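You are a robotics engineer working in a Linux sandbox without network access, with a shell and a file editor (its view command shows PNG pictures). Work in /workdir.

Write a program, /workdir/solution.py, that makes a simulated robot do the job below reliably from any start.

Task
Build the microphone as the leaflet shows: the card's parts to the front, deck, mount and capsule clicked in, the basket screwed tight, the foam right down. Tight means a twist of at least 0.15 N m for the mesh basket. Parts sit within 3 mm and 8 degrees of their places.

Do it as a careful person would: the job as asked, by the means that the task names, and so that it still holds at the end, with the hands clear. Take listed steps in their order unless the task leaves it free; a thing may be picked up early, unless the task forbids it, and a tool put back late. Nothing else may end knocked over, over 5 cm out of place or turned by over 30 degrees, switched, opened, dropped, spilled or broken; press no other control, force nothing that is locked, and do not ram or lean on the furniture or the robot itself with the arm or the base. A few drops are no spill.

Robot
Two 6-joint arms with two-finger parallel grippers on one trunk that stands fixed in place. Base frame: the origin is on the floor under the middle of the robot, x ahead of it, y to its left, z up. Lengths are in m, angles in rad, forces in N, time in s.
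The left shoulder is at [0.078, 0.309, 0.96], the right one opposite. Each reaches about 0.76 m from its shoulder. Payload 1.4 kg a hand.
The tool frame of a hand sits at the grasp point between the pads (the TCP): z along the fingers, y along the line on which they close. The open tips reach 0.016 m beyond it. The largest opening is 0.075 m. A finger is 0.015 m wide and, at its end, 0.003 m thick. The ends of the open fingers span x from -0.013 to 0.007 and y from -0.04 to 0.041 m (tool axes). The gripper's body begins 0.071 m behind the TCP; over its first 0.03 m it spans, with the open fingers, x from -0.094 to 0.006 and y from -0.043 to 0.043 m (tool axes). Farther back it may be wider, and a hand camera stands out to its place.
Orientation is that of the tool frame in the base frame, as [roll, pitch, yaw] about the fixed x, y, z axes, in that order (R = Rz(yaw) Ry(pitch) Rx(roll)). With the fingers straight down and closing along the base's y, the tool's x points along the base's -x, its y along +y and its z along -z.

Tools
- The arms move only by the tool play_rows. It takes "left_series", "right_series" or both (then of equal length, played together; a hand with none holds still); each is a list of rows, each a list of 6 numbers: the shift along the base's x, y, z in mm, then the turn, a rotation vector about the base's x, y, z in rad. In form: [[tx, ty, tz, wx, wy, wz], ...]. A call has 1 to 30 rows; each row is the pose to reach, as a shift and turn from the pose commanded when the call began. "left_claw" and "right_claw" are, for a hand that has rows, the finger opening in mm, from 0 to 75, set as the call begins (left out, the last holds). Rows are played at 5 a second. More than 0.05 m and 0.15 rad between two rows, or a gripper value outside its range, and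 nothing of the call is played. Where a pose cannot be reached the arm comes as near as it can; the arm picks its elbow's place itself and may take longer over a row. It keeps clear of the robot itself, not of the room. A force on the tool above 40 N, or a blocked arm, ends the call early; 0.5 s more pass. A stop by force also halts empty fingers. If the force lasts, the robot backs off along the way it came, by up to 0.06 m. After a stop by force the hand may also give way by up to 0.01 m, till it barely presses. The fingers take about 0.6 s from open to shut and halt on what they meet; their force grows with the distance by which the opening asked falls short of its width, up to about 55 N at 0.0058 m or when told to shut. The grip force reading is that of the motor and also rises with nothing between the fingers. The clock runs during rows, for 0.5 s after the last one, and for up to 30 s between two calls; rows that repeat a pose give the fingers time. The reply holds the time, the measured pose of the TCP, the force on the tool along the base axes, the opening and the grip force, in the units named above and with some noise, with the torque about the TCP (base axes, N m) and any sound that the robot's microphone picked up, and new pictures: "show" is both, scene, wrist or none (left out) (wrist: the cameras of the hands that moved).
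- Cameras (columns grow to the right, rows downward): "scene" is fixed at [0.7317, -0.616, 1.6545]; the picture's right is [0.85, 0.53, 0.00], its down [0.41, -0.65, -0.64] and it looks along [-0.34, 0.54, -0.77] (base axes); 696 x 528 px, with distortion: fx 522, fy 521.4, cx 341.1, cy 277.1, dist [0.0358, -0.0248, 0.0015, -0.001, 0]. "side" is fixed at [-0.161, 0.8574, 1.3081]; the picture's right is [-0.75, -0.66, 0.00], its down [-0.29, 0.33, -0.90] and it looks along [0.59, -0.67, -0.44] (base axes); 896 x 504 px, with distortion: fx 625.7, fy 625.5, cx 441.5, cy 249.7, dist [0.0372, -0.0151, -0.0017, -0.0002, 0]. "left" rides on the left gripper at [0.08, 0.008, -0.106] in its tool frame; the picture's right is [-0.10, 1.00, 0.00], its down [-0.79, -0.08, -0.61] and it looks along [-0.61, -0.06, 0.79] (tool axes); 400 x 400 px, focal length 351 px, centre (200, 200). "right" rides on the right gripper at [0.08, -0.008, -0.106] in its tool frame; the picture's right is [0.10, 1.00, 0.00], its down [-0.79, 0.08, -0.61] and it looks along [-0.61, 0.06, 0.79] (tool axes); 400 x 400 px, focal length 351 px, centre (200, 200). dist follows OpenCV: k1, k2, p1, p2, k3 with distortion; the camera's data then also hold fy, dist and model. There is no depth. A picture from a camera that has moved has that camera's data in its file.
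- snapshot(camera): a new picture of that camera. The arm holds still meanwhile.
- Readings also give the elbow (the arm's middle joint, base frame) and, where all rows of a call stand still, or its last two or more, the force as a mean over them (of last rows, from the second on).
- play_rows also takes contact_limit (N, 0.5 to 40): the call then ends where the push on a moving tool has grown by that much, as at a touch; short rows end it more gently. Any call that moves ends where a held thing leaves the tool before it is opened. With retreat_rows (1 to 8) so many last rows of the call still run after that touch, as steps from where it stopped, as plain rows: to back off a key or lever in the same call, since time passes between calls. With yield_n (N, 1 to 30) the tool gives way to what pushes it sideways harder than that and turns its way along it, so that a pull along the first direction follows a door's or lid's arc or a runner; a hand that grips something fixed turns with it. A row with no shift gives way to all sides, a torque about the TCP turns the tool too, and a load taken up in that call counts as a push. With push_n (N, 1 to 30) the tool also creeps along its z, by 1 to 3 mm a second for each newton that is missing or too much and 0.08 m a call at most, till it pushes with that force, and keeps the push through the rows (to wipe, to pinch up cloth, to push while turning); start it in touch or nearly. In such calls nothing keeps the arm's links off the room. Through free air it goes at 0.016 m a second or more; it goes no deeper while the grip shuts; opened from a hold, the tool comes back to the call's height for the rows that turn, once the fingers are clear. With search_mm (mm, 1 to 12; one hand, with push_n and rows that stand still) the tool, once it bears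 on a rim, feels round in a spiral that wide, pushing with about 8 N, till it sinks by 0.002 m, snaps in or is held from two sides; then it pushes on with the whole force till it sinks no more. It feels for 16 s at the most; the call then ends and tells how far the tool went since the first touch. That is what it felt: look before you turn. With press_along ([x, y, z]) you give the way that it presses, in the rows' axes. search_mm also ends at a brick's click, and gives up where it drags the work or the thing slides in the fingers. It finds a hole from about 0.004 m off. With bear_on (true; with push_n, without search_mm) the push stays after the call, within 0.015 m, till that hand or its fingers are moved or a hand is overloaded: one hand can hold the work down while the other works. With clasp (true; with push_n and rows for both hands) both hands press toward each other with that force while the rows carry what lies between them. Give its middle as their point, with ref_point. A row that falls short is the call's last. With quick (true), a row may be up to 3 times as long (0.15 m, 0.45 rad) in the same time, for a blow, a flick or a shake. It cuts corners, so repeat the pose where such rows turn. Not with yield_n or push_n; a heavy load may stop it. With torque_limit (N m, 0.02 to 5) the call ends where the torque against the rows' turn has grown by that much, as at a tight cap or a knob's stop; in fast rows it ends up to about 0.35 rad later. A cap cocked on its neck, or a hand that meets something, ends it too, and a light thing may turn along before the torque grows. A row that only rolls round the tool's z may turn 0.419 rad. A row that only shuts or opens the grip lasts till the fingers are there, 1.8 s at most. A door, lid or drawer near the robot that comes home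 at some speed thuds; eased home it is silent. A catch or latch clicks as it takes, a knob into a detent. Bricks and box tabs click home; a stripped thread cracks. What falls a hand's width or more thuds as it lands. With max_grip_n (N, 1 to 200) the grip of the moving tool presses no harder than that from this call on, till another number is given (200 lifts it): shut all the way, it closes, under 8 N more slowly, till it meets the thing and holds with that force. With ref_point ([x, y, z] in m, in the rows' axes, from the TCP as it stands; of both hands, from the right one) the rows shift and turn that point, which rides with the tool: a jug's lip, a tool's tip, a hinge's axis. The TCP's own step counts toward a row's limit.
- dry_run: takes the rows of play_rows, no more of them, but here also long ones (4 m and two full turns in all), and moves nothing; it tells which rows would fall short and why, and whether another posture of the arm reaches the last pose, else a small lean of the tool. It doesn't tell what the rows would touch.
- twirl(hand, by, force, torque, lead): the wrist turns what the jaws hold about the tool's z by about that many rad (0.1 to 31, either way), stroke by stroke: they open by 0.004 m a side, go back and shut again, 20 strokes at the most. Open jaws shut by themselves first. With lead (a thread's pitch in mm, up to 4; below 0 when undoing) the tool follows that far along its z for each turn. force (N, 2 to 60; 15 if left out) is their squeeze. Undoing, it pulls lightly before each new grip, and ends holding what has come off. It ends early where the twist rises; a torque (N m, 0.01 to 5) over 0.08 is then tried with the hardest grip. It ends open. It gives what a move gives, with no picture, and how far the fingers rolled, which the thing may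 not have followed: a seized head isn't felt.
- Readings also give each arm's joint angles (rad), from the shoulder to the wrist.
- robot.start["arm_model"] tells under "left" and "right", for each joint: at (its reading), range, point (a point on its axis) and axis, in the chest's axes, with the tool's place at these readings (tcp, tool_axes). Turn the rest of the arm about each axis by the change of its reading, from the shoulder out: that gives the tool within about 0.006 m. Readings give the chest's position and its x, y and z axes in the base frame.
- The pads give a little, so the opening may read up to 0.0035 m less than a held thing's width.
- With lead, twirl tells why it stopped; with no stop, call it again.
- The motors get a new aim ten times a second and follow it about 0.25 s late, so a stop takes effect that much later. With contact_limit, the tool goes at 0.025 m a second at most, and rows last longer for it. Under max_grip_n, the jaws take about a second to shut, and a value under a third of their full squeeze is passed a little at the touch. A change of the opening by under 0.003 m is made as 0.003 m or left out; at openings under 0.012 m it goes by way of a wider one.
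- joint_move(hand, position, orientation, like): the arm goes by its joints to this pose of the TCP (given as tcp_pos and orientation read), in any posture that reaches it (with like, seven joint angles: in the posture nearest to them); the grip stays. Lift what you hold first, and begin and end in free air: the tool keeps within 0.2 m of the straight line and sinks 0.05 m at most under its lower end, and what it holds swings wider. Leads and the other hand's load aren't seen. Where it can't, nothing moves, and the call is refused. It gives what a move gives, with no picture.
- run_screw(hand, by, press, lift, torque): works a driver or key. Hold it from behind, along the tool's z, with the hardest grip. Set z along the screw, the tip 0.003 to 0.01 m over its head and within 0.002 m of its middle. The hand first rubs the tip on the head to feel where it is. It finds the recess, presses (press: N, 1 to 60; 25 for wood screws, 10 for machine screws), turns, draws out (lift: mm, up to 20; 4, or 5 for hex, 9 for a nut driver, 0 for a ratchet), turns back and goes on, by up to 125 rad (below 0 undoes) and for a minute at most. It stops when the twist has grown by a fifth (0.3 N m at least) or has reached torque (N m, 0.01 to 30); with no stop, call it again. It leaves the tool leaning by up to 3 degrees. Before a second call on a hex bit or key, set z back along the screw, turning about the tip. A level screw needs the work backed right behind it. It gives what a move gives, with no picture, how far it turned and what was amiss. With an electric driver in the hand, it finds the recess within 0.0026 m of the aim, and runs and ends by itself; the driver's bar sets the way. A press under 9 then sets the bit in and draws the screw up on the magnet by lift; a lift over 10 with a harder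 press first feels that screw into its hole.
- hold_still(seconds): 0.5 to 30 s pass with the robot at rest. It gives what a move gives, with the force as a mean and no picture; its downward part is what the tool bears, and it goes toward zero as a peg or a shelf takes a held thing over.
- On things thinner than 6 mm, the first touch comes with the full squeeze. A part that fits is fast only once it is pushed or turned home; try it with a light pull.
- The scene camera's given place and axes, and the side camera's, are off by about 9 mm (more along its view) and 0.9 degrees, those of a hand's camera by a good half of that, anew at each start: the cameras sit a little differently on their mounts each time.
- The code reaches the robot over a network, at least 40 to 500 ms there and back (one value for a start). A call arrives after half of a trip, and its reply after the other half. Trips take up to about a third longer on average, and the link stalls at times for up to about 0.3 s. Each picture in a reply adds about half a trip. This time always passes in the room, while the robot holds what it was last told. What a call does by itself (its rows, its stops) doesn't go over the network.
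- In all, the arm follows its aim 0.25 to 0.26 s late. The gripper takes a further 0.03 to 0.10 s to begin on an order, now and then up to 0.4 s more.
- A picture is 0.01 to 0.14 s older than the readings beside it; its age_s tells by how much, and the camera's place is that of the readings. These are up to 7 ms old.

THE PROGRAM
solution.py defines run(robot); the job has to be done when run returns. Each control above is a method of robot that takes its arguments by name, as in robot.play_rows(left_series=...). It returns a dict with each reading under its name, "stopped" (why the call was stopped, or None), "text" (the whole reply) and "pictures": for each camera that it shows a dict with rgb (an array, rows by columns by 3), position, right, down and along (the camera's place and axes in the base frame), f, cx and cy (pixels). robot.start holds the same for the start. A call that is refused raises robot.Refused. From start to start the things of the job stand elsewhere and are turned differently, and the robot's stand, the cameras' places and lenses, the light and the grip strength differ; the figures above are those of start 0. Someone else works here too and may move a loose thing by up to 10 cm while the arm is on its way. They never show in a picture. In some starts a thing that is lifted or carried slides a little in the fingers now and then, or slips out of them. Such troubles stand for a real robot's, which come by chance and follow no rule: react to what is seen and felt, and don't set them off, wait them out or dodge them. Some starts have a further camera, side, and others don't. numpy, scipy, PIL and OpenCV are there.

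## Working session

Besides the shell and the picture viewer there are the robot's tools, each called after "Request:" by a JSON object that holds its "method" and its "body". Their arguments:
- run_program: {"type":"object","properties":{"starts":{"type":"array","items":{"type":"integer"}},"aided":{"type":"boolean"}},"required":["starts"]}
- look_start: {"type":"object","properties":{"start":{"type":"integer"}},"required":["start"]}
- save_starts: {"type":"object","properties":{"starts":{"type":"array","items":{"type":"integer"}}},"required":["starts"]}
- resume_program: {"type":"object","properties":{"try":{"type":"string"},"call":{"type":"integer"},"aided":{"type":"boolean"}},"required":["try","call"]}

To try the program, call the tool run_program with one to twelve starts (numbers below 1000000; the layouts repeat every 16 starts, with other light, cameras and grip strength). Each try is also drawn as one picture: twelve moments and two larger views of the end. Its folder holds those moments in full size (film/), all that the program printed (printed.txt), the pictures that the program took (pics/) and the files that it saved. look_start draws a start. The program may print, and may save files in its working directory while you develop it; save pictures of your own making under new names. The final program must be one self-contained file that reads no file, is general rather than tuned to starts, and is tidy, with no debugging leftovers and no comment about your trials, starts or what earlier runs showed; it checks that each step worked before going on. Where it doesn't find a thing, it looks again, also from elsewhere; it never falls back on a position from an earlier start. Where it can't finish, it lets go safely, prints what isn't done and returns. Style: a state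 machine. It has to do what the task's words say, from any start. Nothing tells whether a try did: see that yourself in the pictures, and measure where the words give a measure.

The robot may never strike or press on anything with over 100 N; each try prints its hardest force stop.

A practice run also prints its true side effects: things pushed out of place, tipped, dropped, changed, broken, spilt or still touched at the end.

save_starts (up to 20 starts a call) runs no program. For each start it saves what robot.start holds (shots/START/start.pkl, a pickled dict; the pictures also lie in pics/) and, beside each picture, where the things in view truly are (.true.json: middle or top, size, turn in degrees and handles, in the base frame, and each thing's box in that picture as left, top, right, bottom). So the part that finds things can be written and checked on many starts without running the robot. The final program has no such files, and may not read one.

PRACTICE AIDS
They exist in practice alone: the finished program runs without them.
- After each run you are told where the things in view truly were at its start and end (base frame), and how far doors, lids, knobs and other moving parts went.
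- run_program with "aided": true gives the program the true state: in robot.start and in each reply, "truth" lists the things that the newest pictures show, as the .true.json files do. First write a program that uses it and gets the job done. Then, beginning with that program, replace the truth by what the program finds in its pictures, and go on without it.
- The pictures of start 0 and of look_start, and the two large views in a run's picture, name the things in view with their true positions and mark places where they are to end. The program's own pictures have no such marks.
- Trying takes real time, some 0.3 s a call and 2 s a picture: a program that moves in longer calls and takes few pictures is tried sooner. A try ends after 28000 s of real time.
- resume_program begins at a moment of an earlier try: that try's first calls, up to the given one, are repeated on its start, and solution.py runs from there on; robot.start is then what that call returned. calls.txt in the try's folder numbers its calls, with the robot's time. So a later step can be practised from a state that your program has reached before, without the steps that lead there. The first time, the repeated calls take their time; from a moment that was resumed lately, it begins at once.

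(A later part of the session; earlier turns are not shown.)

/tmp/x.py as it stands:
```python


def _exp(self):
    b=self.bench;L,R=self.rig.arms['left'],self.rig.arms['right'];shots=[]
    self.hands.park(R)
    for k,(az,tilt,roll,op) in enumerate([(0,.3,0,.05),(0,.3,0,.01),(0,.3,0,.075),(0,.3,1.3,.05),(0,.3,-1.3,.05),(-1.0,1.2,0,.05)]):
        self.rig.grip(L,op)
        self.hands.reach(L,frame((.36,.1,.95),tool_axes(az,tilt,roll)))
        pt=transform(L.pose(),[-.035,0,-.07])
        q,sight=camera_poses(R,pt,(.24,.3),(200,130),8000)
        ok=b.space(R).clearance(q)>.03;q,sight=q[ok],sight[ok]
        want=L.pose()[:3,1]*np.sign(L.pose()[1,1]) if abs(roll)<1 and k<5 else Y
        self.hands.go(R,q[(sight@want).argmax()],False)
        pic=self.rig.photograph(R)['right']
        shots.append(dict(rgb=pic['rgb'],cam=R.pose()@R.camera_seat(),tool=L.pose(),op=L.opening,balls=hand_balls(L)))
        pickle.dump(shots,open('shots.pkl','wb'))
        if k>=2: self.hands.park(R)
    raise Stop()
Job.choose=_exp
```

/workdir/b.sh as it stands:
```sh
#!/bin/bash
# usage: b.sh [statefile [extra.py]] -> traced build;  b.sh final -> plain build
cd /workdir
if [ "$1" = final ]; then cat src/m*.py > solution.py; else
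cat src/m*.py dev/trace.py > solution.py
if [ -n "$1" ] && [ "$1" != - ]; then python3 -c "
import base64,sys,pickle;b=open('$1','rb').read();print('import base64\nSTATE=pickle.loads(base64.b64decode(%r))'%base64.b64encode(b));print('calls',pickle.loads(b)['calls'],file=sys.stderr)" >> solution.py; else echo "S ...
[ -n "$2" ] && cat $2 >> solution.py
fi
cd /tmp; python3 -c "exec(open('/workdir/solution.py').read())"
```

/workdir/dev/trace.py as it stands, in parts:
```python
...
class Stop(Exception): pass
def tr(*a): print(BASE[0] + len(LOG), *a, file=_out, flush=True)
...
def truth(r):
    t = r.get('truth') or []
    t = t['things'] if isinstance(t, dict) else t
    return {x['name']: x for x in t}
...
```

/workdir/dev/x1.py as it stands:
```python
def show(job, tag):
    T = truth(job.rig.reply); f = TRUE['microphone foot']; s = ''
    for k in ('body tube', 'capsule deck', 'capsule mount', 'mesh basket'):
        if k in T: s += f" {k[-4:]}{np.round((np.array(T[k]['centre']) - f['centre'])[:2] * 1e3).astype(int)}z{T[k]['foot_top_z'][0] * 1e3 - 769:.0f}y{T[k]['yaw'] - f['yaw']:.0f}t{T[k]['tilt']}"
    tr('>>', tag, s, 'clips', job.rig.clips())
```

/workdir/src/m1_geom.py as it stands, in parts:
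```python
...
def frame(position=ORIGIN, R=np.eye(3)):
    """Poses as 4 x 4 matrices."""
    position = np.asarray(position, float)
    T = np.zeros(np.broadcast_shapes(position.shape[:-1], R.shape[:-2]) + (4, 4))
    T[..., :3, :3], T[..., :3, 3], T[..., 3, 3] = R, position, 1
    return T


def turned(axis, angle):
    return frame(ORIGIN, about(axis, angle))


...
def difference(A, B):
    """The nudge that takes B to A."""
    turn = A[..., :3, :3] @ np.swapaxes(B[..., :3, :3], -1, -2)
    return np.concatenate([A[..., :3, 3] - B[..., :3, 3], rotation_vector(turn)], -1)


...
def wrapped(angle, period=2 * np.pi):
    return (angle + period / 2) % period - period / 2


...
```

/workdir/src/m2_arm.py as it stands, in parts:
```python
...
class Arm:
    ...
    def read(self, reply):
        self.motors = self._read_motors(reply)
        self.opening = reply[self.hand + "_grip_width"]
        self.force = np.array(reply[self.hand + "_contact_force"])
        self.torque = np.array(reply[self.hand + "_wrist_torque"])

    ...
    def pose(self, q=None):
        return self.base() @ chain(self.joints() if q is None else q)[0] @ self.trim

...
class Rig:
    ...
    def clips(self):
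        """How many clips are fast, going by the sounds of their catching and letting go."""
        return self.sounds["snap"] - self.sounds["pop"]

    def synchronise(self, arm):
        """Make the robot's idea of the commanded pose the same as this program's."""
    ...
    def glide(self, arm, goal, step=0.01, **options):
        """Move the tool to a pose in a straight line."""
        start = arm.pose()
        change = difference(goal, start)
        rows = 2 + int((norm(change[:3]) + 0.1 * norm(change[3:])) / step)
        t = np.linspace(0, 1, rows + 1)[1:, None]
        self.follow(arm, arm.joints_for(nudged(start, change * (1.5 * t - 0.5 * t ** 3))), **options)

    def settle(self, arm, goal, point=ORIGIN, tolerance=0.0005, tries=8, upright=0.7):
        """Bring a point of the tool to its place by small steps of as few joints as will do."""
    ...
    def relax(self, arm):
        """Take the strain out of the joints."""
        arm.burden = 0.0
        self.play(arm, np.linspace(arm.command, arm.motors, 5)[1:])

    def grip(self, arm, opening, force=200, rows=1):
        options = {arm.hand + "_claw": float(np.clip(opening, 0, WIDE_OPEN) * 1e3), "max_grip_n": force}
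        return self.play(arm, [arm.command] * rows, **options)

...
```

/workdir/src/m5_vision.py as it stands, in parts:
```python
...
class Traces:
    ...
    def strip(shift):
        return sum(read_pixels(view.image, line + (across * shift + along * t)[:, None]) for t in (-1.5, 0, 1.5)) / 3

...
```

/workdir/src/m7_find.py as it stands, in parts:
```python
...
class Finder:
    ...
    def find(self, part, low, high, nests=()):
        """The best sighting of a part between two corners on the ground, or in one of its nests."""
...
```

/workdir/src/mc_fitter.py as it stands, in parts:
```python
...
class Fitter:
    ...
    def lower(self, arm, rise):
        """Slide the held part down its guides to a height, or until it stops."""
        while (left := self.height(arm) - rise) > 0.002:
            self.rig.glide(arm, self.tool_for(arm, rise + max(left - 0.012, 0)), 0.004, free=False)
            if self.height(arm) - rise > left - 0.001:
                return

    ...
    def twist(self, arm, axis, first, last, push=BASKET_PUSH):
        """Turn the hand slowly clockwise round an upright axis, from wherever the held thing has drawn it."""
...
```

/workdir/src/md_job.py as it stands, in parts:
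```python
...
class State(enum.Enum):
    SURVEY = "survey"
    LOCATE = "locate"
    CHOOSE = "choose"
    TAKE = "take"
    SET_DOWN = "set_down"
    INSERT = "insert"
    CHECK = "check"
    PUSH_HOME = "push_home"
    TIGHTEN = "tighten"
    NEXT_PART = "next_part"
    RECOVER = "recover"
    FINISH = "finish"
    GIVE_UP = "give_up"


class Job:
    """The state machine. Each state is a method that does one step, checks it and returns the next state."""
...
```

```bash
cd /workdir && cat > dev/sum.py <<'EOF'
"""usage: sum.py RUN...: one condensed paragraph per try"""
import sys,re,glob
for pat in sys.argv[1:]:
  for f in sorted(glob.glob(f'/workdir/runs/{pat}*/trace.txt')):
    out=[];last=None;cur=None
    for l in open(f):
        w=l.split()
        if len(w)<2 or not w[0].isdigit(): out.append(l.strip()[:150]);continue
        n,k=w[0],w[1]
        if k=='CHOOSE' and w[2]!=cur: cur=w[2];out.append(f'\n  {n} {cur}:')
        elif k=='move': out.append(f"{w[2][0]}{w[5][4:]}w{w[4][1:]}{'>mat' if 'goal=(' in l else '' if 'through=True' in l else '*'}")
        elif k=='HEARD': out.append(f"<{n} {' '.join(w[2:])}>")
        elif k in('TROUBLE','STOP','OUT','MOVED'): out.append(f"[{n} {k} {' '.join(w[2:])[:70]}]")
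        elif k=='stroke': out.append(f's{w[2]}'+(' TIGHT('+' '.join(w[-4:])+')' if w[3]=='True' else ''))
        elif k=='press' and int(w[2])>10: out.append(f'p{w[2]}')
        elif k=='sink' and float(w[3][1:])>float(w[2])+3.6: out.append(f'rim({n})')
        elif k in('PUSH_HOME','GIVE_UP'): out.append(k.lower())
        elif k=='find' and cur: out.append(f"find({w[2]} {w[3]} {l[l.find('err'):].strip()})")
        elif k=='find' and (float(w[3][3:])<.62): out.append(f"find({w[2]} {w[3]} {l[l.find('err'):].strip()})")
        elif k=='ex' and w[2]=='T' and 'TRUE' in l and cur==w[3] and last=='CHECK': out.append('='+re.sub(r' +',' ',l[l.find('TRUE')+5:].strip()))
        if k.isupper() and k not in('HEARD','MOVED','STOP','OUT'): last=k
    print(f.split('/')[-2],n,' '.join(out))
EOF
python3 dev/sum.py 038
```

```text
038_start2 655 
  31 foot: r20w37>mat l20w37>mat 
  92 card: l20w2 =xy[-6. 0.] z54 yaw0 tilt0 
  124 tube: l60w46* [126 TROUBLE there is no free route] l70w46* rim(201) =xy[0. 0.] z48 yaw155 tilt180 
  210 deck: l10w46 <262 snap> p24 =xy[0. 0.] z122 yaw0 tilt0 
  270 mount: l20w16 p18 p21 <305 snap> p24 =xy[0. 0.] z132 yaw1 tilt0 
  313 capsule: r90w32* =xy[-1. 0.] z155 yaw-178 tilt0 push_home p18 <361 snap> p21 =xy[0. 0.] z153 yaw-178 tilt0 
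  368 basket: r30w45 rim(435) =xy[0. 0.] z141 yaw-17 tilt0 s2.2 s2.2 s2.2 s2.2 s2.2 s2.2 s2.2 s2.2 s1.7 TIGHT(18 30 29 37) =xy[0. 0.] z138 yaw-20 tilt0 
  608 foam: r30w58 [622 STOP stopped in row 1 (right hand): the held thing left the tool; the comma] =xy[0. 0.] z154 yaw104 tilt0
038_start3 641 
  31 foot: l30w37>mat 
  51 card: l20w2 =xy[-6. 0.] z54 yaw0 tilt0 
  83 tube: r20w46 =xy[ 0. -1.] z48 yaw-153 tilt0 
  126 deck: l20w46 [133 MOVED capsule deck [-58. -9. 0.]] [140 TROUBLE the deck is not where it was expected] find(deck agr0.85 err[-1.2 -5.3 -0.3]) l20w46 <185 snap> p24 =xy[0. 0.] z122 yaw0 tilt0 
  192 mount: l80w16* =xy[0. 0.] z133 yaw179 tilt0 push_home p18 p21 <261 snap> p24 =xy[0. 0.] z132 yaw-179 tilt0 
  267 capsule: r113w32>mat [272 OUT out of reach, approached as far as the arm can: row 4 (row 4: the arm ] [273 TROUBLE a move ended early (out of reach)] r110w32>mat l70w32* rim(345) =xy[0. 0.] z155 yaw-180 tilt0 push_home p18 <375 snap> p21 =xy[0. 0.] z153 yaw-180 tilt0 
  381 basket: r20w45 =xy[0. 0.] z141 yaw30 tilt0 s2.4 s2.4 s2.4 s2.4 <528 pop> s2.4 <530 snap> s2.4 s2.4 <580 pop> s2.1 <582 snap> <589 pop> s0.3 TIGHT(True 27 27 68) <591 snap> =xy[-1. 0.] z138 yaw23 tilt0 
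  596 foam: r20w58 [611 STOP stopped in row 1 (right hand): the held thing left the tool; the comma] =xy[0. 0.] z154 yaw-85 tilt0
038_start4 556 
  30 foot: r0w37>mat 
  50 card: l40w2* =xy[-6. 0.] z54 yaw0 tilt0 
  88 tube: r30w46 =xy[-1. 0.] z48 yaw162 tilt0 
  151 deck: r20w46 <193 snap> p24 =xy[0. 0.] z122 yaw-1 tilt0 
  201 mount: r20w16 p18 <228 snap> p21 =xy[0. 0.] z132 yaw0 tilt0 
  235 capsule: r70w32* =xy[0. 0.] z155 yaw179 tilt0 push_home <285 snap> p18 =xy[0. 0.] z153 yaw179 tilt0 
  291 basket: r30w45 [301 STOP stopped in row 7 (right hand): the held thing left the tool; the comma] [302 TROUBLE a move ended early (stopped in row 7 (right hand): the held thing left] find(basket agr0.97 err[18.8  2.6  0.2]) r30w45 =xy[0. 0.] z141 yaw55 tilt0 s2.4 s2.4 s2.4 s2.4 s2.4 s2.4 s2.4 s2.4 s0.5 TIGHT(27 25 6 71) =xy[0. 0.] z138 yaw55 tilt0 
  515 foam: r30w58 =xy[1. 0.] z154 yaw140 tilt0
038_start8 163 
  33 foot: r0w37>mat r10w37>mat 
  74 card: r60w32>mat r70w32* =xy[7. 0.] z54 yaw0 tilt0 
  142 tube: [142 TROUBLE no hand has a way to move the tube] [145 TROUBLE no hand has a way to move the tube] [147 TROUBLE no hand has a way to move the tube] [149 TROUBLE no hand has a way to move the tube] [151 TROUBLE no hand has a way to move the tube] [153 TROUBLE no hand has a way to move the tube] [155 TROUBLE no hand has a way to move the tube] [157 TROUBLE no hand has a way to move the tube] [159 TROUBLE no hand has a way to move the tube] [161 TROUBLE no hand has a way to move the tube] give_up
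```

```bash
cd /workdir && cat dev/stack.py; grep -n "stroke" runs/038_start3/trace.txt runs/038_start4/trace.txt runs/038_start2/trace.txt | cut -d: -f3-; python3 dev/stack.py 038_start3 516 594 right "capsule deck" "mesh basket" | cut -c1-170
```

```text
"""usage: stack.py RUN a b hand [names]: forces and true poses by call"""
import pickle,sys,numpy as np
np.set_printoptions(precision=1,suppress=True,linewidth=200)
d=pickle.load(open(f'/workdir/runs/{sys.argv[1]}/log.pkl','rb'));h=sys.argv[4];names=sys.argv[5:]
for n in range(int(sys.argv[2]),int(sys.argv[3])+1):
    l=d['log'][n-d['base']-1];r=l['reply'];t=r.get('truth') or [];t=t['things'] if isinstance(t,dict) else t
    s=''
    for x in t:
        for k in names:
            if x['name'].endswith(k): s+=f" {k}{(np.array(x['centre'])*1e3).round().astype(int)}y{x['yaw']:.0f}t{x['tilt']:.0f}"
    a=l['args'];print(n,len(a.get(h+'_series',[])),a.get(h+'_claw',''),'F',np.array(r[h+'_contact_force']),'T',np.array(r[h+'_wrist_torque'])*10,r.get('heard') or '',s)
462     stroke 2.4 False 8 1 1 2 4 1 0 5 -2 2 -0 -1 1
480     stroke 2.4 False 1 5 6 4 8 9 3 2 9 5 4 3 6
497     stroke 2.4 False 6 4 7 7 6 5 1 2 4 4 5 4 1
513     stroke 2.4 False 1 7 8 6 2 3 6 -2 7 2 2 3 6
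529     stroke 2.4 False 6 3 6 2 6 9 3 2 6 4 3 4 4
546     stroke 2.4 False 4 3 3 2 4 9 6 4 6 2 6 6 2
565     stroke 2.4 False 2 6 12 6 5 4 4 2 5 7 3 9 4
581     stroke 2.1 False 8 5 8 9 4 3 4 8 11 19 13
590     stroke 0.3 True 27 27 68
378     stroke 2.4 False 8 12 6 7 10 9 5 6 7 12 4 9 11
395     stroke 2.4 False 11 5 7 5 8 4 3 8 10 5 6 4 4
411     stroke 2.4 False 4 7 5 4 6 5 2 7 7 10 7 10 8
427     stroke 2.4 False 8 6 2 3 8 5 7 7 10 7 10 5 4
444     stroke 2.4 False 4 7 6 5 6 5 6 6 7 7 8 10 5
460     stroke 2.4 False 5 8 4 4 7 3 6 6 7 8 9 7 7
476     stroke 2.4 False 7 6 6 5 4 3 5 1 4 5 5 8 9
499     stroke 2.4 False 2 6 5 5 6 3 8 10 18 20 30 29 24
509     stroke 0.5 True 27 25 6 71
465     stroke 2.2 False 8 6 5 5 5 5 3 7 6 6 1 2
480     stroke 2.2 False 2 6 3 10 4 5 6 9 7 3 5 4
498     stroke 2.2 False 4 9 5 8 11 5 6 9 6 7 6 2
516     stroke 2.2 False 2 5 5 6 8 5 8 8 6 6 4 3
534     stroke 2.2 False 3 6 3 7 6 3 5 7 9 8 5 8
549     stroke 2.2 False 8 4 2 6 5 8 5 7 2 3 5 3
565     stroke 2.2 False 3 2 3 6 6 4 4 3 10 3 0 2
582     stroke 2.2 False 2 9 4 4 5 4 6 11 7 8 4 6
600     stroke 1.7 True 6 4 7 10 7 18 30 29 37
516 1 0.0 F [-1.3 -0.8  0. ] T [-0.2  0.6  0.1]   capsule deck[365  -7 902]y-90t0 mesh basket[365  -7 944]y112t0
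517 8  F [-1.9 -2.1  6.5] T [-1.2  1.8  0.3]   capsule deck[365  -7 902]y-90t0 mesh basket[365  -7 944]y101t0
518 8  F [-1.  -0.6  7.6] T [0.1 0.8 0.7]   capsule deck[365  -7 902]y-90t0 mesh basket[365  -7 944]y89t0
519 7  F [-1.3 -1.   6.3] T [1.  0.6 0.4]   capsule deck[365  -7 902]y-90t0 mesh basket[365  -7 944]y78t0
520 8  F [0.6 0.5 8.7] T [-0.1  1.   0.6]   capsule deck[365  -7 902]y-90t0 mesh basket[365  -7 944]y66t0
521 8  F [-1.4 -1.6  5.8] T [-0.5  0.5  0.2]   capsule deck[365  -7 902]y-90t0 mesh basket[365  -7 944]y55t0
522 8  F [1.7 0.4 9.2] T [-0.1  0.5  1. ]   capsule deck[365  -7 902]y-90t0 mesh basket[365  -7 944]y43t0
523 8  F [ 1.6  1.6 10. ] T [-0.6  1.5  0.3]   capsule deck[365  -7 902]y-90t0 mesh basket[365  -7 943]y32t0
524 8  F [ 0.2 -0.2  7.4] T [-0.1  0.7  0.7]   capsule deck[365  -7 902]y-90t0 mesh basket[365  -7 943]y21t0
525 7  F [ 4.   3.7 11.3] T [-0.8  1.2  0.2]   capsule deck[365  -7 902]y-90t0 mesh basket[365  -7 943]y9t0
526 7  F [1.3 1.4 9.8] T [0.8 0.9 0.3]   capsule deck[365  -7 902]y-90t0 mesh basket[365  -7 943]y-2t0
527 8  F [ 2.9  3.1 10.4] T [1.9 0.1 0.5]   capsule deck[365  -7 902]y-90t0 mesh basket[365  -7 943]y-14t0
528 8  F [ 1.6  3.8 10.7] T [0.  0.6 0.8] pop  capsule deck[365  -7 902]y-90t0 mesh basket[365  -6 943]y-25t0
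529 4  F [0.5 1.3 2.5] T [ 0.2 -0.5  0.4]   capsule deck[365  -7 902]y-90t0 mesh basket[365  -6 943]y-25t0
530 3 59.0 F [-0.4 -0.3  0.7] T [-0.5  0.2  0.1] snap  capsule deck[365  -7 902]y-90t0 mesh basket[365  -7 943]y-25t0
531 29  F [0.  0.4 0.2] T [-0.3  0.  -0.3]   capsule deck[365  -7 902]y-90t0 mesh basket[365  -7 943]y-25t0
532 4  F [-0.4 -0.6 -0.7] T [ 0.1 -0.2  0.4]   capsule deck[365  -7 902]y-90t0 mesh basket[365  -7 943]y-25t0
533 1 0.0 F [-0.9 -2.2  0.6] T [0.5 0.1 0.1]   capsule deck[365  -7 902]y-90t0 mesh basket[365  -7 943]y-25t0
534 8  F [-2.4 -2.8  5.2] T [-0.3  0.  -0.1]   capsule deck[365  -7 902]y-90t0 mesh basket[365  -7 943]y-36t0
535 8  F [-2.5 -1.5  5.4] T [-0.5  1.2  0. ]   capsule deck[365  -7 902]y-90t0 mesh basket[365  -7 943]y-47t0
536 7  F [-3.4 -4.7  3.8] T [-0.2  1.3 -0.1]   capsule deck[365  -7 902]y-90t0 mesh basket[365  -7 943]y-59t0
537 7  F [-2.  -2.1  7.6] T [-0.1  0.7  0.4]   capsule deck[365  -7 902]y-90t0 mesh basket[365  -7 943]y-70t0
538 8  F [-0.5 -1.   6.9] T [0.4 0.3 0.7]   capsule deck[365  -7 902]y-90t0 mesh basket[365  -7 943]y-81t0
539 8  F [ 1.2 -0.2  7.5] T [-0.2  0.8  0.5]   capsule deck[365  -7 902]y-90t0 mesh basket[365  -7 943]y-92t0
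540 8  F [-2.2 -2.6  6.9] T [-0.1  0.   0.2]   capsule deck[365  -7 902]y-90t0 mesh basket[365  -7 943]y-104t0
541 8  F [2.3 2.1 9.7] T [-0.6  0.9  0.7]   capsule deck[365  -7 902]y-90t0 mesh basket[365  -7 943]y-115t0
542 7  F [1.6 0.3 8.5] T [0.7 0.6 0.7]   capsule deck[365  -7 902]y-90t0 mesh basket[365  -7 943]y-127t0
543 7  F [-0.7 -1.3  6.8] T [-0.4  0.1  0.7]   capsule deck[365  -7 902]y-90t0 mesh basket[365  -7 943]y-137t0
544 8  F [0.7 0.  9.7] T [-1.1  0.9  0.7]   capsule deck[365  -7 902]y-90t0 mesh basket[365  -7 943]y-149t0
545 8  F [-0.4  0.6  7.9] T [-1.   0.4  0.3]   capsule deck[365  -7 902]y-90t0 mesh basket[365  -7 943]y-160t0
546 4  F [1.7 3.5 4.6] T [-0.2  0.1 -0.3]   capsule deck[365  -7 902]y-90t0 mesh basket[365  -7 943]y-160t0
547 3 59.0 F [1.4 2.4 1.6] T [-0.6  0.5  0. ]   capsule deck[365  -7 902]y-90t0 mesh basket[365  -7 943]y-160t0
548 29  F [-1.4 -0.2 -0.9] T [ 0.  -0.6  0. ]   capsule deck[365  -7 902]y-90t0 mesh basket[365  -7 943]y-160t0
549 4  F [-0.2  0.1  0.2] T [ 0.3 -0.2  0.5]   capsule deck[365  -7 902]y-90t0 mesh basket[365  -7 943]y-160t0
550 4  F [-0.9  0.2 -0.3] T [ 0.2 -0.1  0.4]   capsule deck[365  -7 902]y-90t0 mesh basket[365  -7 943]y-160t0
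551 4  F [-2.6 -3.8 -1.5] T [ 0.1 -0.2 -0.2]   capsule deck[365  -7 902]y-90t0 mesh basket[365  -7 943]y-160t0
552 1 0.0 F [-3.8 -2.6  0.1] T [-0.5 -0.1 -0.2]   capsule deck[365  -7 902]y-90t0 mesh basket[365  -7 943]y-160t0
553 8  F [-2.9 -2.4  5. ] T [-0.7  1.9  0.7]   capsule deck[365  -7 902]y-90t0 mesh basket[365  -7 943]y-171t0
554 8  F [-0.9 -0.8  6.3] T [-0.3  0.7  0.5]   capsule deck[365  -7 902]y-90t0 mesh basket[365  -7 943]y177t0
555 7  F [-2.1 -2.7  6. ] T [0.5 1.3 0.9]   capsule deck[365  -7 902]y-90t0 mesh basket[365  -7 943]y165t0
556 8  F [0.5 0.1 8.1] T [0.2 1.  0.6]   capsule deck[365  -7 902]y-90t0 mesh basket[365  -7 943]y154t0
557 8  F [-2.2 -4.   5.1] T [ 0.6  0.  -0.2]   capsule deck[365  -7 902]y-90t0 mesh basket[365  -7 943]y142t0
558 8  F [0.1 0.  9.2] T [-0.5  0.5  0.8]   capsule deck[365  -7 902]y-90t0 mesh basket[365  -7 943]y131t0
559 8  F [-2.6 -2.2  5.5] T [0.2 0.  0.6]   capsule deck[365  -7 902]y-90t0 mesh basket[365  -7 943]y119t0
560 8  F [-1.8 -2.   5.9] T [-0.3  0.4  0.5]   capsule deck[365  -7 902]y-90t0 mesh basket[365  -7 943]y108t0
561 7  F [2.1 0.9 8.9] T [-0.9  0.   0.4]   capsule deck[365  -7 902]y-90t0 mesh basket[365  -7 943]y97t0
562 8  F [ 2.1  1.2 10.1] T [0.6 0.7 0.7]   capsule deck[365  -7 902]y-90t0 mesh basket[365  -6 943]y85t0
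563 8  F [ 0.1 -1.6  7.2] T [-0.1  0.7  1.2]   capsule deck[365  -7 902]y-90t0 mesh basket[365  -7 942]y74t0
564 8  F [-3.  -2.   7.6] T [ 1.3 -1.3  0.1]   capsule deck[365  -7 902]y-90t0 mesh basket[365  -6 942]y62t0
565 4  F [1.4 1.4 2.1] T [ 1.5 -1.6  0.1]   capsule deck[365  -7 902]y-90t0 mesh basket[365  -6 942]y62t0
566 3 59.0 F [2.1 2.  2.2] T [-0.1  0.4  0.2]   capsule deck[365  -7 902]y-90t0 mesh basket[365  -7 942]y62t0
567 28  F [-2.8 -2.2 -2.1] T [-0.2 -0.2 -0.3]   capsule deck[365  -7 902]y-90t0 mesh basket[365  -7 942]y62t0
568 1 0.0 F [-1.  -0.7 -0.2] T [-0.5  1.7 -0.7]   capsule deck[365  -7 902]y-90t0 mesh basket[365  -7 942]y63t0
569 8  F [-0.4 -0.6  6.4] T [-0.5  0.4  0.2]   capsule deck[365  -7 902]y-90t0 mesh basket[365  -7 942]y52t0
570 8  F [-0.4 -2.2  7.2] T [-0.5  1.   0.8]   capsule deck[365  -7 902]y-90t0 mesh basket[365  -7 942]y40t0
571 7  F [-3.4 -3.4  4.3] T [0.3 1.  0.6]   capsule deck[365  -7 902]y-90t0 mesh basket[365  -7 942]y29t0
572 8  F [1. 0. 8.] T [-0.5  0.9  0.4]   capsule deck[365  -7 902]y-90t0 mesh basket[365  -7 942]y18t0
573 8  F [-1.9 -4.3  5. ] T [0.2 0.5 0. ]   capsule deck[365  -7 902]y-90t0 mesh basket[365  -7 942]y6t0
574 8  F [ 0.1 -0.4  6.5] T [-0.7  1.7  0. ]   capsule deck[365  -7 902]y-90t0 mesh basket[365  -7 942]y-5t0
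575 8  F [-0.8 -2.2  7.1] T [0.  0.3 0.4]   capsule deck[365  -7 902]y-90t0 mesh basket[365  -7 942]y-16t0
576 8  F [-0.1 -0.8  9.5] T [-0.5  0.7  0.8]   capsule deck[365  -7 902]y-90t0 mesh basket[365  -7 942]y-28t0
577 8  F [-0.4 -0.1  7.8] T [0.2 0.1 1. ]   capsule deck[365  -7 902]y-90t0 mesh basket[365  -7 942]y-38t0
578 7  F [1.7 0.5 8.7] T [0.8 0.4 2. ]   capsule deck[365  -7 902]y-90t0 mesh basket[365  -6 942]y-45t0
579 1 0.0 F [1.7 0.9 8.5] T [0.4 0.4 1.7]   capsule deck[365  -7 902]y-90t0 mesh basket[365  -6 942]y-45t0
580 7  F [1.8 0.3 8.6] T [ 0.5 -0.4  1.1] pop  capsule deck[364  -6 902]y-96t0 mesh basket[364  -6 942]y-51t0
581 4  F [-0.5 -1.8  1.4] T [ 0.5 -0.6  0.2]   capsule deck[364  -6 902]y-96t0 mesh basket[364  -6 942]y-51t0
582 3 59.0 F [0.9 0.5 0.6] T [-0.1  0.1  0.1] snap  capsule deck[364  -6 902]y-96t0 mesh basket[364  -6 942]y-51t0
583 25  F [-1.  -0.3  0.7] T [-0.6 -0.2 -0.2]   capsule deck[364  -6 902]y-96t0 mesh basket[364  -6 942]y-51t0
584 1 0.0 F [-0.5  0.   0.5] T [0.3 0.6 0.2]   capsule deck[364  -6 902]y-96t0 mesh basket[364  -6 942]y-51t0
585 8  F [-2.6 -2.   4.4] T [-0.9  0.3  2.4]   capsule deck[364  -6 902]y-96t0 mesh basket[364  -6 942]y-60t0
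586 1 0.0 F [-1.4 -1.8  5.2] T [0.3 0.6 1.9]   capsule deck[364  -6 902]y-96t0 mesh basket[364  -6 942]y-60t0
587 7  F [ 0.3 -0.4  6.7] T [-1.7  2.6  2.5]   capsule deck[364  -6 902]y-96t0 mesh basket[364  -6 942]y-66t0
588 1 0.0 F [-1.2 -1.5  6.8] T [-0.8  2.1  2.1]   capsule deck[364  -6 902]y-96t0 mesh basket[364  -6 942]y-66t0
589 7  F [-1.5 -2.7  5.7] T [-1.5  1.8  6.5] pop  capsule deck[364  -7 902]y-99t1 mesh basket[364  -7 942]y-69t1
590 4  F [3.8 2.6 4.2] T [-1.5  1.6  1.6]   capsule deck[364  -7 902]y-98t1 mesh basket[364  -7 942]y-69t1
591 3 59.0 F [0.8 0.1 0.5] T [-0.4 -0.1 -0.1] snap  capsule deck[364  -7 902]y-98t0 mesh basket[364  -7 942]y-68t0
592 12  F [-3.1 -2.5 -1.5] T [ 0.7 -0.1  0.8]   capsule deck[364  -7 902]y-98t0 mesh basket[364  -7 942]y-68t0
593 10  F [0.4 1.  0.9] T [0.  0.  0.3]   capsule deck[364  -7 902]y-98t0 mesh basket[364  -7 942]y-68t0
594 1 75.0 F [2.5 1.5 2. ] T [-0.3  0.   0. ]   capsule deck[364  -7 902]y-98t0 mesh basket[364  -7 942]y-68t0
```

```bash
cd /workdir && ls runs/038_start3/*tighten*; cat dev/x1.py > /tmp/x.py; cat >> /tmp/x.py <<'EOF'


def _exp(self):
    rig=self.rig;arm=rig.arms['right'];f=self.fitter;basket=self.part;BASE[0]=580
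    for a in rig.arms.values(): a.read(self.robot.start)
    rig.synchronise(arm);show(self,'sync')
    axis=basket.pose[:3,3]
    f.twist(arm,axis,0,-.1,8);show(self,'back')
    rig.relax(arm);show(self,'relax')
    rig.grip(arm,.059,rows=3);show(self,'open')
    rig.grip(arm,0,14);show(self,'grip')
    asked=done=0
    for k in range(30):
        before=arm.pose();n=rig.clips()
        f.twist(arm,axis,asked-done,asked-done+.025);asked+=.025;done+=difference(before,arm.pose())[5]
        show(self,f'{(asked-done)*1e3:.0f} Tz{arm.torque[2]:.2f} F{arm.force}')
        if asked-done>.05 or rig.clips()<n: break
    rig.relax(arm);rig.grip(arm,.059,rows=3);show(self,'open')
    raise Stop()
Job.tighten=_exp
EOF
./b.sh runs/038_start3/c04*_tighten.state /tmp/x.py
```

```text
runs/038_start3/c0441_tighten.statecalls 441
```

Request:
{"method": "resume_program", "body": {"try": "038_start3", "call": 580, "aided": true}}

```text
start 3: the program ran to its end; ended at 1475 s after 13 calls; force stops 0; side effects: none; picture: runs/039_start3/film.png
truly, at the start (base frame, m): microphone foot middle [0.376, -0.025, 0.833], turned 149.0 degrees; circuit card middle [0.348, 0.095, 0.802], turned -89.0 degrees; body tube middle [0.491, -0.006, 0.809], turned 98.0 degrees; foam hood middle [0.383, -0.31, 0.801], turned -147.0 degrees; capsule deck middle [0.437, 0.187, 0.78], turned -89.0 degrees; capsule mount middle [0.337, 0.198, 0.774], turned 3.0 degrees; microphone capsule middle [0.33, -0.177, 0.774], turned 137.0 degrees; mesh basket middle [0.451, -0.168, 0.804], turned -89.0 degrees; microphone kit board middle [0.402, -0.034, 0.779], turned -89.0 degrees; cassette deck dub button middle [0.595, -0.075, 0.826], slid to -0.0 (shut 0.0, open 0.002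); cassette deck input knob middle [0.61, -0.145, 0.831], turned to 162.0 degrees (shut 0.0, open 270.0); cassette deck stop button middle [0.595, -0.035, 0.826], slid to -0.0 (shut 0.0, open 0.002); disc writer write button middle [0.58, -0.287, 0.802], slid to -0.0 (shut 0.0, open 0.002); cassette deck forward button middle [0.595, 0.005, 0.826], slid to -0.0 (shut 0.0, open 0.002); cassette deck rewind button middle [0.595, 0.085, 0.826], slid to -0.0 (shut 0.0, open 0.002); cassette deck play button middle [0.595, 0.045, 0.826], slid to -0.0 (shut 0.0, open 0.002)
truly, at the end (base frame, m): microphone foot middle [0.365, -0.006, 0.833], turned -90.0 degrees; circuit card middle [0.359, -0.006, 0.856], turned -90.0 degrees; body tube middle [0.365, -0.007, 0.857], turned 116.0 degrees; foam hood middle [0.383, -0.31, 0.801], turned -147.0 degrees; capsule deck middle [0.365, -0.006, 0.902], turned -93.0 degrees; capsule mount middle [0.365, -0.006, 0.916], turned 88.0 degrees; microphone capsule middle [0.365, -0.006, 0.944], turned 87.0 degrees; mesh basket middle [0.365, -0.006, 0.942], turned -53.0 degrees; microphone kit board middle [0.402, -0.033, 0.779], turned -89.0 degrees; cassette deck forward button middle [0.595, 0.005, 0.826], slid to -0.0 (shut 0.0, open 0.002); cassette deck stop button middle [0.595, -0.035, 0.826], slid to -0.0 (shut 0.0, open 0.002); cassette deck play button middle [0.595, 0.045, 0.826], slid to -0.0 (shut 0.0, open 0.002); cassette deck dub button middle [0.595, -0.075, 0.826], slid to -0.0 (shut 0.0, open 0.002); cassette deck rewind button middle [0.595, 0.085, 0.826], slid to -0.0 (shut 0.0, open 0.002); microphone leaflet middle [0.429, 0.55, 0.893], turned -89.0 degrees; cassette deck input knob middle [0.61, -0.145,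 0.831], turned to 162.0 degrees (shut 0.0, open 270.0)
truly, parts that move: cassette deck dub button slides from 0 (shut) to 2 (open) mm: -0 at the start, -0 to -0 on the way, -0 at the end; cassette deck input knob turns from 0 (shut) to 270 (open) degrees: 162 at the start, 162 to 162 on the way, 162 at the end; cassette deck stop button slides from 0 (shut) to 2 (open) mm: -0 at the start, -0 to -0 on the way, -0 at the end; disc writer write button slides from 0 (shut) to 2 (open) mm: -0 at the start, -0 to -0 on the way, -0 at the end; cassette deck forward button slides from 0 (shut) to 2 (open) mm: -0 at the start, -0 to -0 on the way, -0 at the end; cassette deck rewind button slides from 0 (shut) to 2 (open) mm: -0 at the start, -0 to -0 on the way, -0 at the end; cassette deck play button slides from 0 (shut) to 2 (open) mm: -0 at the start, -0 to -0 on the way, -0 at the end; disc writer verify button slides from 0 (shut) to 2 (open) mm: -0 at the start, -0 to -0 on the way, -0 at the end
```

```bash
cd /workdir && cut -c1-170 runs/039_start3/trace.txt
```

```text
581 >> sync  tube[0 0]z48y206t0 deck[-1  1]z122y-6t0 ount[-1  1]z132y175t0 sket[-1  1]z138y39t0 clips 3
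582 MOVED capsule deck [ 2. -1.  0.]
582 MOVED capsule mount [ 2. -1.  0.]
582 MOVED microphone capsule [2. 0. 0.]
582 >> back  tube[0 0]z48y206t0 deck[1 0]z122y-1t0 ount[1 0]z132y180t0 sket[1 1]z138y44t0 clips 3
583 >> relax  tube[0 0]z48y206t0 deck[1 0]z122y-1t0 ount[1 0]z132y180t0 sket[1 1]z138y44t0 clips 3
584 HEARD snap
584 >> open  tube[0 0]z48y206t0 deck[1 0]z122y-1t0 ount[1 0]z132y180t0 sket[1 0]z138y44t0 clips 4
585 >> grip  tube[0 0]z48y206t0 deck[1 0]z122y-1t0 ount[1 0]z132y180t0 sket[1 0]z138y44t0 clips 4
586 >> 11 Tz0.12 F[3.2 2.4 9.8]  tube[0 0]z48y206t0 deck[1 0]z122y-1t0 ount[1 0]z132y180t0 sket[1 1]z138y44t0 clips 4
587 >> 11 Tz0.15 F[ 1.  -0.3  8.4]  tube[0 0]z48y206t0 deck[1 1]z122y-1t0 ount[1 1]z132y180t0 sket[1 1]z138y43t0 clips 4
588 >> 14 Tz0.20 F[-1.1 -3.   6.5]  tube[ 0 -1]z48y206t0 deck[1 0]z122y-1t0 ount[1 0]z132y180t0 sket[1 0]z138y42t0 clips 4
589 >> 10 Tz0.15 F[ 2.2  1.8 11.1]  tube[ 0 -1]z48y206t0 deck[1 0]z122y-1t0 ount[1 0]z132y180t0 sket[1 0]z138y40t0 clips 4
590 >> 17 Tz0.22 F[0.3 0.7 8.3]  tube[ 0 -1]z48y206t0 deck[1 0]z122y-1t0 ount[1 0]z132y180t0 sket[1 0]z138y39t0 clips 4
591 HEARD pop
591 >> -0 Tz0.03 F[ 0.4 -0.2  6.2]  tube[ 0 -1]z48y206t0 deck[0 0]z122y-3t0 ount[0 0]z132y178t0 sket[0 0]z138y37t0 clips 3
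593 HEARD snap
593 >> open  tube[ 0 -1]z48y206t0 deck[0 0]z122y-3t0 ount[0 0]z132y178t0 sket[0 0]z138y37t0 clips 4
```

```bash
cd /workdir && cat dev/x1.py > /tmp/x.py; cat >> /tmp/x.py <<'EOF'


def _exp(self):
    rig=self.rig;arm=rig.arms['right'];f=self.fitter;basket=self.part;BASE[0]=580;DRAW[0]=False
    for a in rig.arms.values(): a.read(self.robot.start)
    rig.synchronise(arm)
    axis=basket.pose[:3,3]
    def rel():
        T=truth(rig.reply);return wrapped(T['mesh basket']['yaw']-T['capsule deck']['yaw'],360),wrapped(T['capsule deck']['yaw']-TRUE['microphone foot']['yaw'],360)
    f.twist(arm,axis,0,-.1,8);rig.relax(arm);rig.grip(arm,.059,rows=3)
    home=frame(axis)@turned(Z,.3)@frame(-axis)@arm.pose()
    for push,grip in [(0,14),(16,14),(8,8),(8,25),(3,25),(16,25),(3,8),(8,14)]*2:
        rig.grip(arm,0,14);log=[];pops=0
        for k in range(12):
            n=rig.clips()
            if rel()[0]>54 or rig.clips()<4: break
            f.twist(arm,axis,0,-.1,4)
        rig.relax(arm);rig.grip(arm,.059,rows=3)
        if rig.clips()<4 or abs(rel()[1])>6:
            tr('stuck',rig.clips(),rel())
            if rig.clips()<4: break
        rig.glide(arm,home);rig.settle(arm,home,tolerance=.0007,tries=3);rig.grip(arm,0,grip)
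        asked=done=0
        for k in range(24):
            before=arm.pose();n=rig.clips()
            f.twist(arm,axis,asked-done,asked-done+.04,push);asked+=.04;d=difference(before,arm.pose())[5];done+=d
            log.append(f'{rel()[0]:.0f}:{(asked-done)*1e3:.0f}')
            if rig.clips()<n:
                f.twist(arm,axis,0,.02-d-.008,push);rig.relax(arm);rig.grip(arm,.059,rows=3);log.append(f'POP({rel()[1]:.0f},{rig.clips()})');rig.grip(arm,0,grip);asked=done=0
            if asked-done>.042: break
        rig.relax(arm);rig.grip(arm,.059,rows=3);tr('>>',push,grip,' '.join(log),rel())
    raise Stop()
Job.tighten=_exp
EOF
./b.sh runs/038_start3/c04*_tighten.state /tmp/x.py
```

```text
calls 441
```

Request:
{"method": "resume_program", "body": {"try": "038_start3", "call": 580, "aided": true}}

```text
start 3: the program ran to its end; ended at 1538 s after 50 calls; force stops 0; side effects: none; picture: runs/040_start3/film.png
truly, at the start (base frame, m): microphone foot middle [0.376, -0.025, 0.833], turned 149.0 degrees; circuit card middle [0.348, 0.095, 0.802], turned -89.0 degrees; body tube middle [0.491, -0.006, 0.809], turned 98.0 degrees; foam hood middle [0.383, -0.31, 0.801], turned -147.0 degrees; capsule deck middle [0.437, 0.187, 0.78], turned -89.0 degrees; capsule mount middle [0.337, 0.198, 0.774], turned 3.0 degrees; microphone capsule middle [0.33, -0.177, 0.774], turned 137.0 degrees; mesh basket middle [0.451, -0.168, 0.804], turned -89.0 degrees; microphone kit board middle [0.402, -0.034, 0.779], turned -89.0 degrees; cassette deck dub button middle [0.595, -0.075, 0.826], slid to -0.0 (shut 0.0, open 0.002); cassette deck input knob middle [0.61, -0.145, 0.831], turned to 162.0 degrees (shut 0.0, open 270.0); cassette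 deck stop button middle [0.595, -0.035, 0.826], slid to -0.0 (shut 0.0, open 0.002); disc writer write button middle [0.58, -0.287, 0.802], slid to -0.0 (shut 0.0, open 0.002); cassette deck forward button middle [0.595, 0.005, 0.826], slid to -0.0 (shut 0.0, open 0.002); cassette deck rewind button middle [0.595, 0.085, 0.826], slid to -0.0 (shut 0.0, open 0.002); cassette deck play button middle [0.595, 0.045, 0.826], slid to -0.0 (shut 0.0, open 0.002)
truly, at the end (base frame, m): microphone foot middle [0.36, -0.005, 0.833], turned -97.0 degrees; body tube middle [0.361, -0.005, 0.857], turned 112.0 degrees; foam hood middle [0.383, -0.31, 0.801], turned -147.0 degrees; capsule deck middle [0.361, -0.005, 0.903], turned -102.0 degrees; mesh basket middle [0.361, -0.005, 0.943], turned -72.0 degrees; microphone kit board middle [0.402, -0.033, 0.779], turned -89.0 degrees; cassette deck forward button middle [0.595, 0.005, 0.826], slid to -0.0 (shut 0.0, open 0.002); cassette deck stop button middle [0.595, -0.035, 0.826], slid to -0.0 (shut 0.0, open 0.002); cassette deck play button middle [0.595, 0.045, 0.826], slid to -0.0 (shut 0.0, open 0.002); cassette deck dub button middle [0.595, -0.075, 0.826], slid to -0.0 (shut 0.0, open 0.002); cassette deck rewind button middle [0.595, 0.085, 0.826], slid to -0.0 (shut 0.0, open 0.002); microphone leaflet middle [0.429, 0.55, 0.893], turned -89.0 degrees; cassette deck input knob middle [0.61, -0.145, 0.831], turned to 162.0 degrees (shut 0.0, open 270.0); battery drawer middle [0.482, -0.025, 0.638], slid to 0.0 (shut 0.0, open 0.336); cassette deck middle [0.665, 0.005, 0.794], turned -90.0 degrees; record well lid middle [0.714, -0.11, 0.837], turned to -0.0 degrees (shut 0.0, open 100.0)
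truly, parts that move: cassette deck dub button slides from 0 (shut) to 2 (open) mm: -0 at the start, -0 to -0 on the way, -0 at the end; cassette deck input knob turns from 0 (shut) to 270 (open) degrees: 162 at the start, 162 to 162 on the way, 162 at the end; cassette deck stop button slides from 0 (shut) to 2 (open) mm: -0 at the start, -0 to -0 on the way, -0 at the end; disc writer write button slides from 0 (shut) to 2 (open) mm: -0 at the start, -0 to -0 on the way, -0 at the end; cassette deck forward button slides from 0 (shut) to 2 (open) mm: -0 at the start, -0 to -0 on the way, -0 at the end; cassette deck rewind button slides from 0 (shut) to 2 (open) mm: -0 at the start, -0 to -0 on the way, -0 at the end; cassette deck play button slides from 0 (shut) to 2 (open) mm: -0 at the start, -0 to -0 on the way, -0 at the end; cassette deck power switch turns from 0 (shut) to 50 (open) degrees: 0 at the start, 0 to 0 on the way, 0 at the end
```

```bash
cd /workdir && grep -v "HEARD\|MOVED" runs/040_start3/trace.txt | cut -c1-260; grep -c "HEARD pop" runs/040_start3/trace.txt
```

```text
627 >> 0 14 53:4 51:7 51:9 49:8 47:11 46:11 45:6 45:-4 POP(-1,4) 44:14 43:15 42:14 40:7 40:16 39:-7 POP(-1,3) 39:-5 39:-4 39:3 38:20 36:18 34:21 32:23 30:29 30:40 30:42 (30.0, -4.0)
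630 stuck 3 (30.0, -5.0)
2
```

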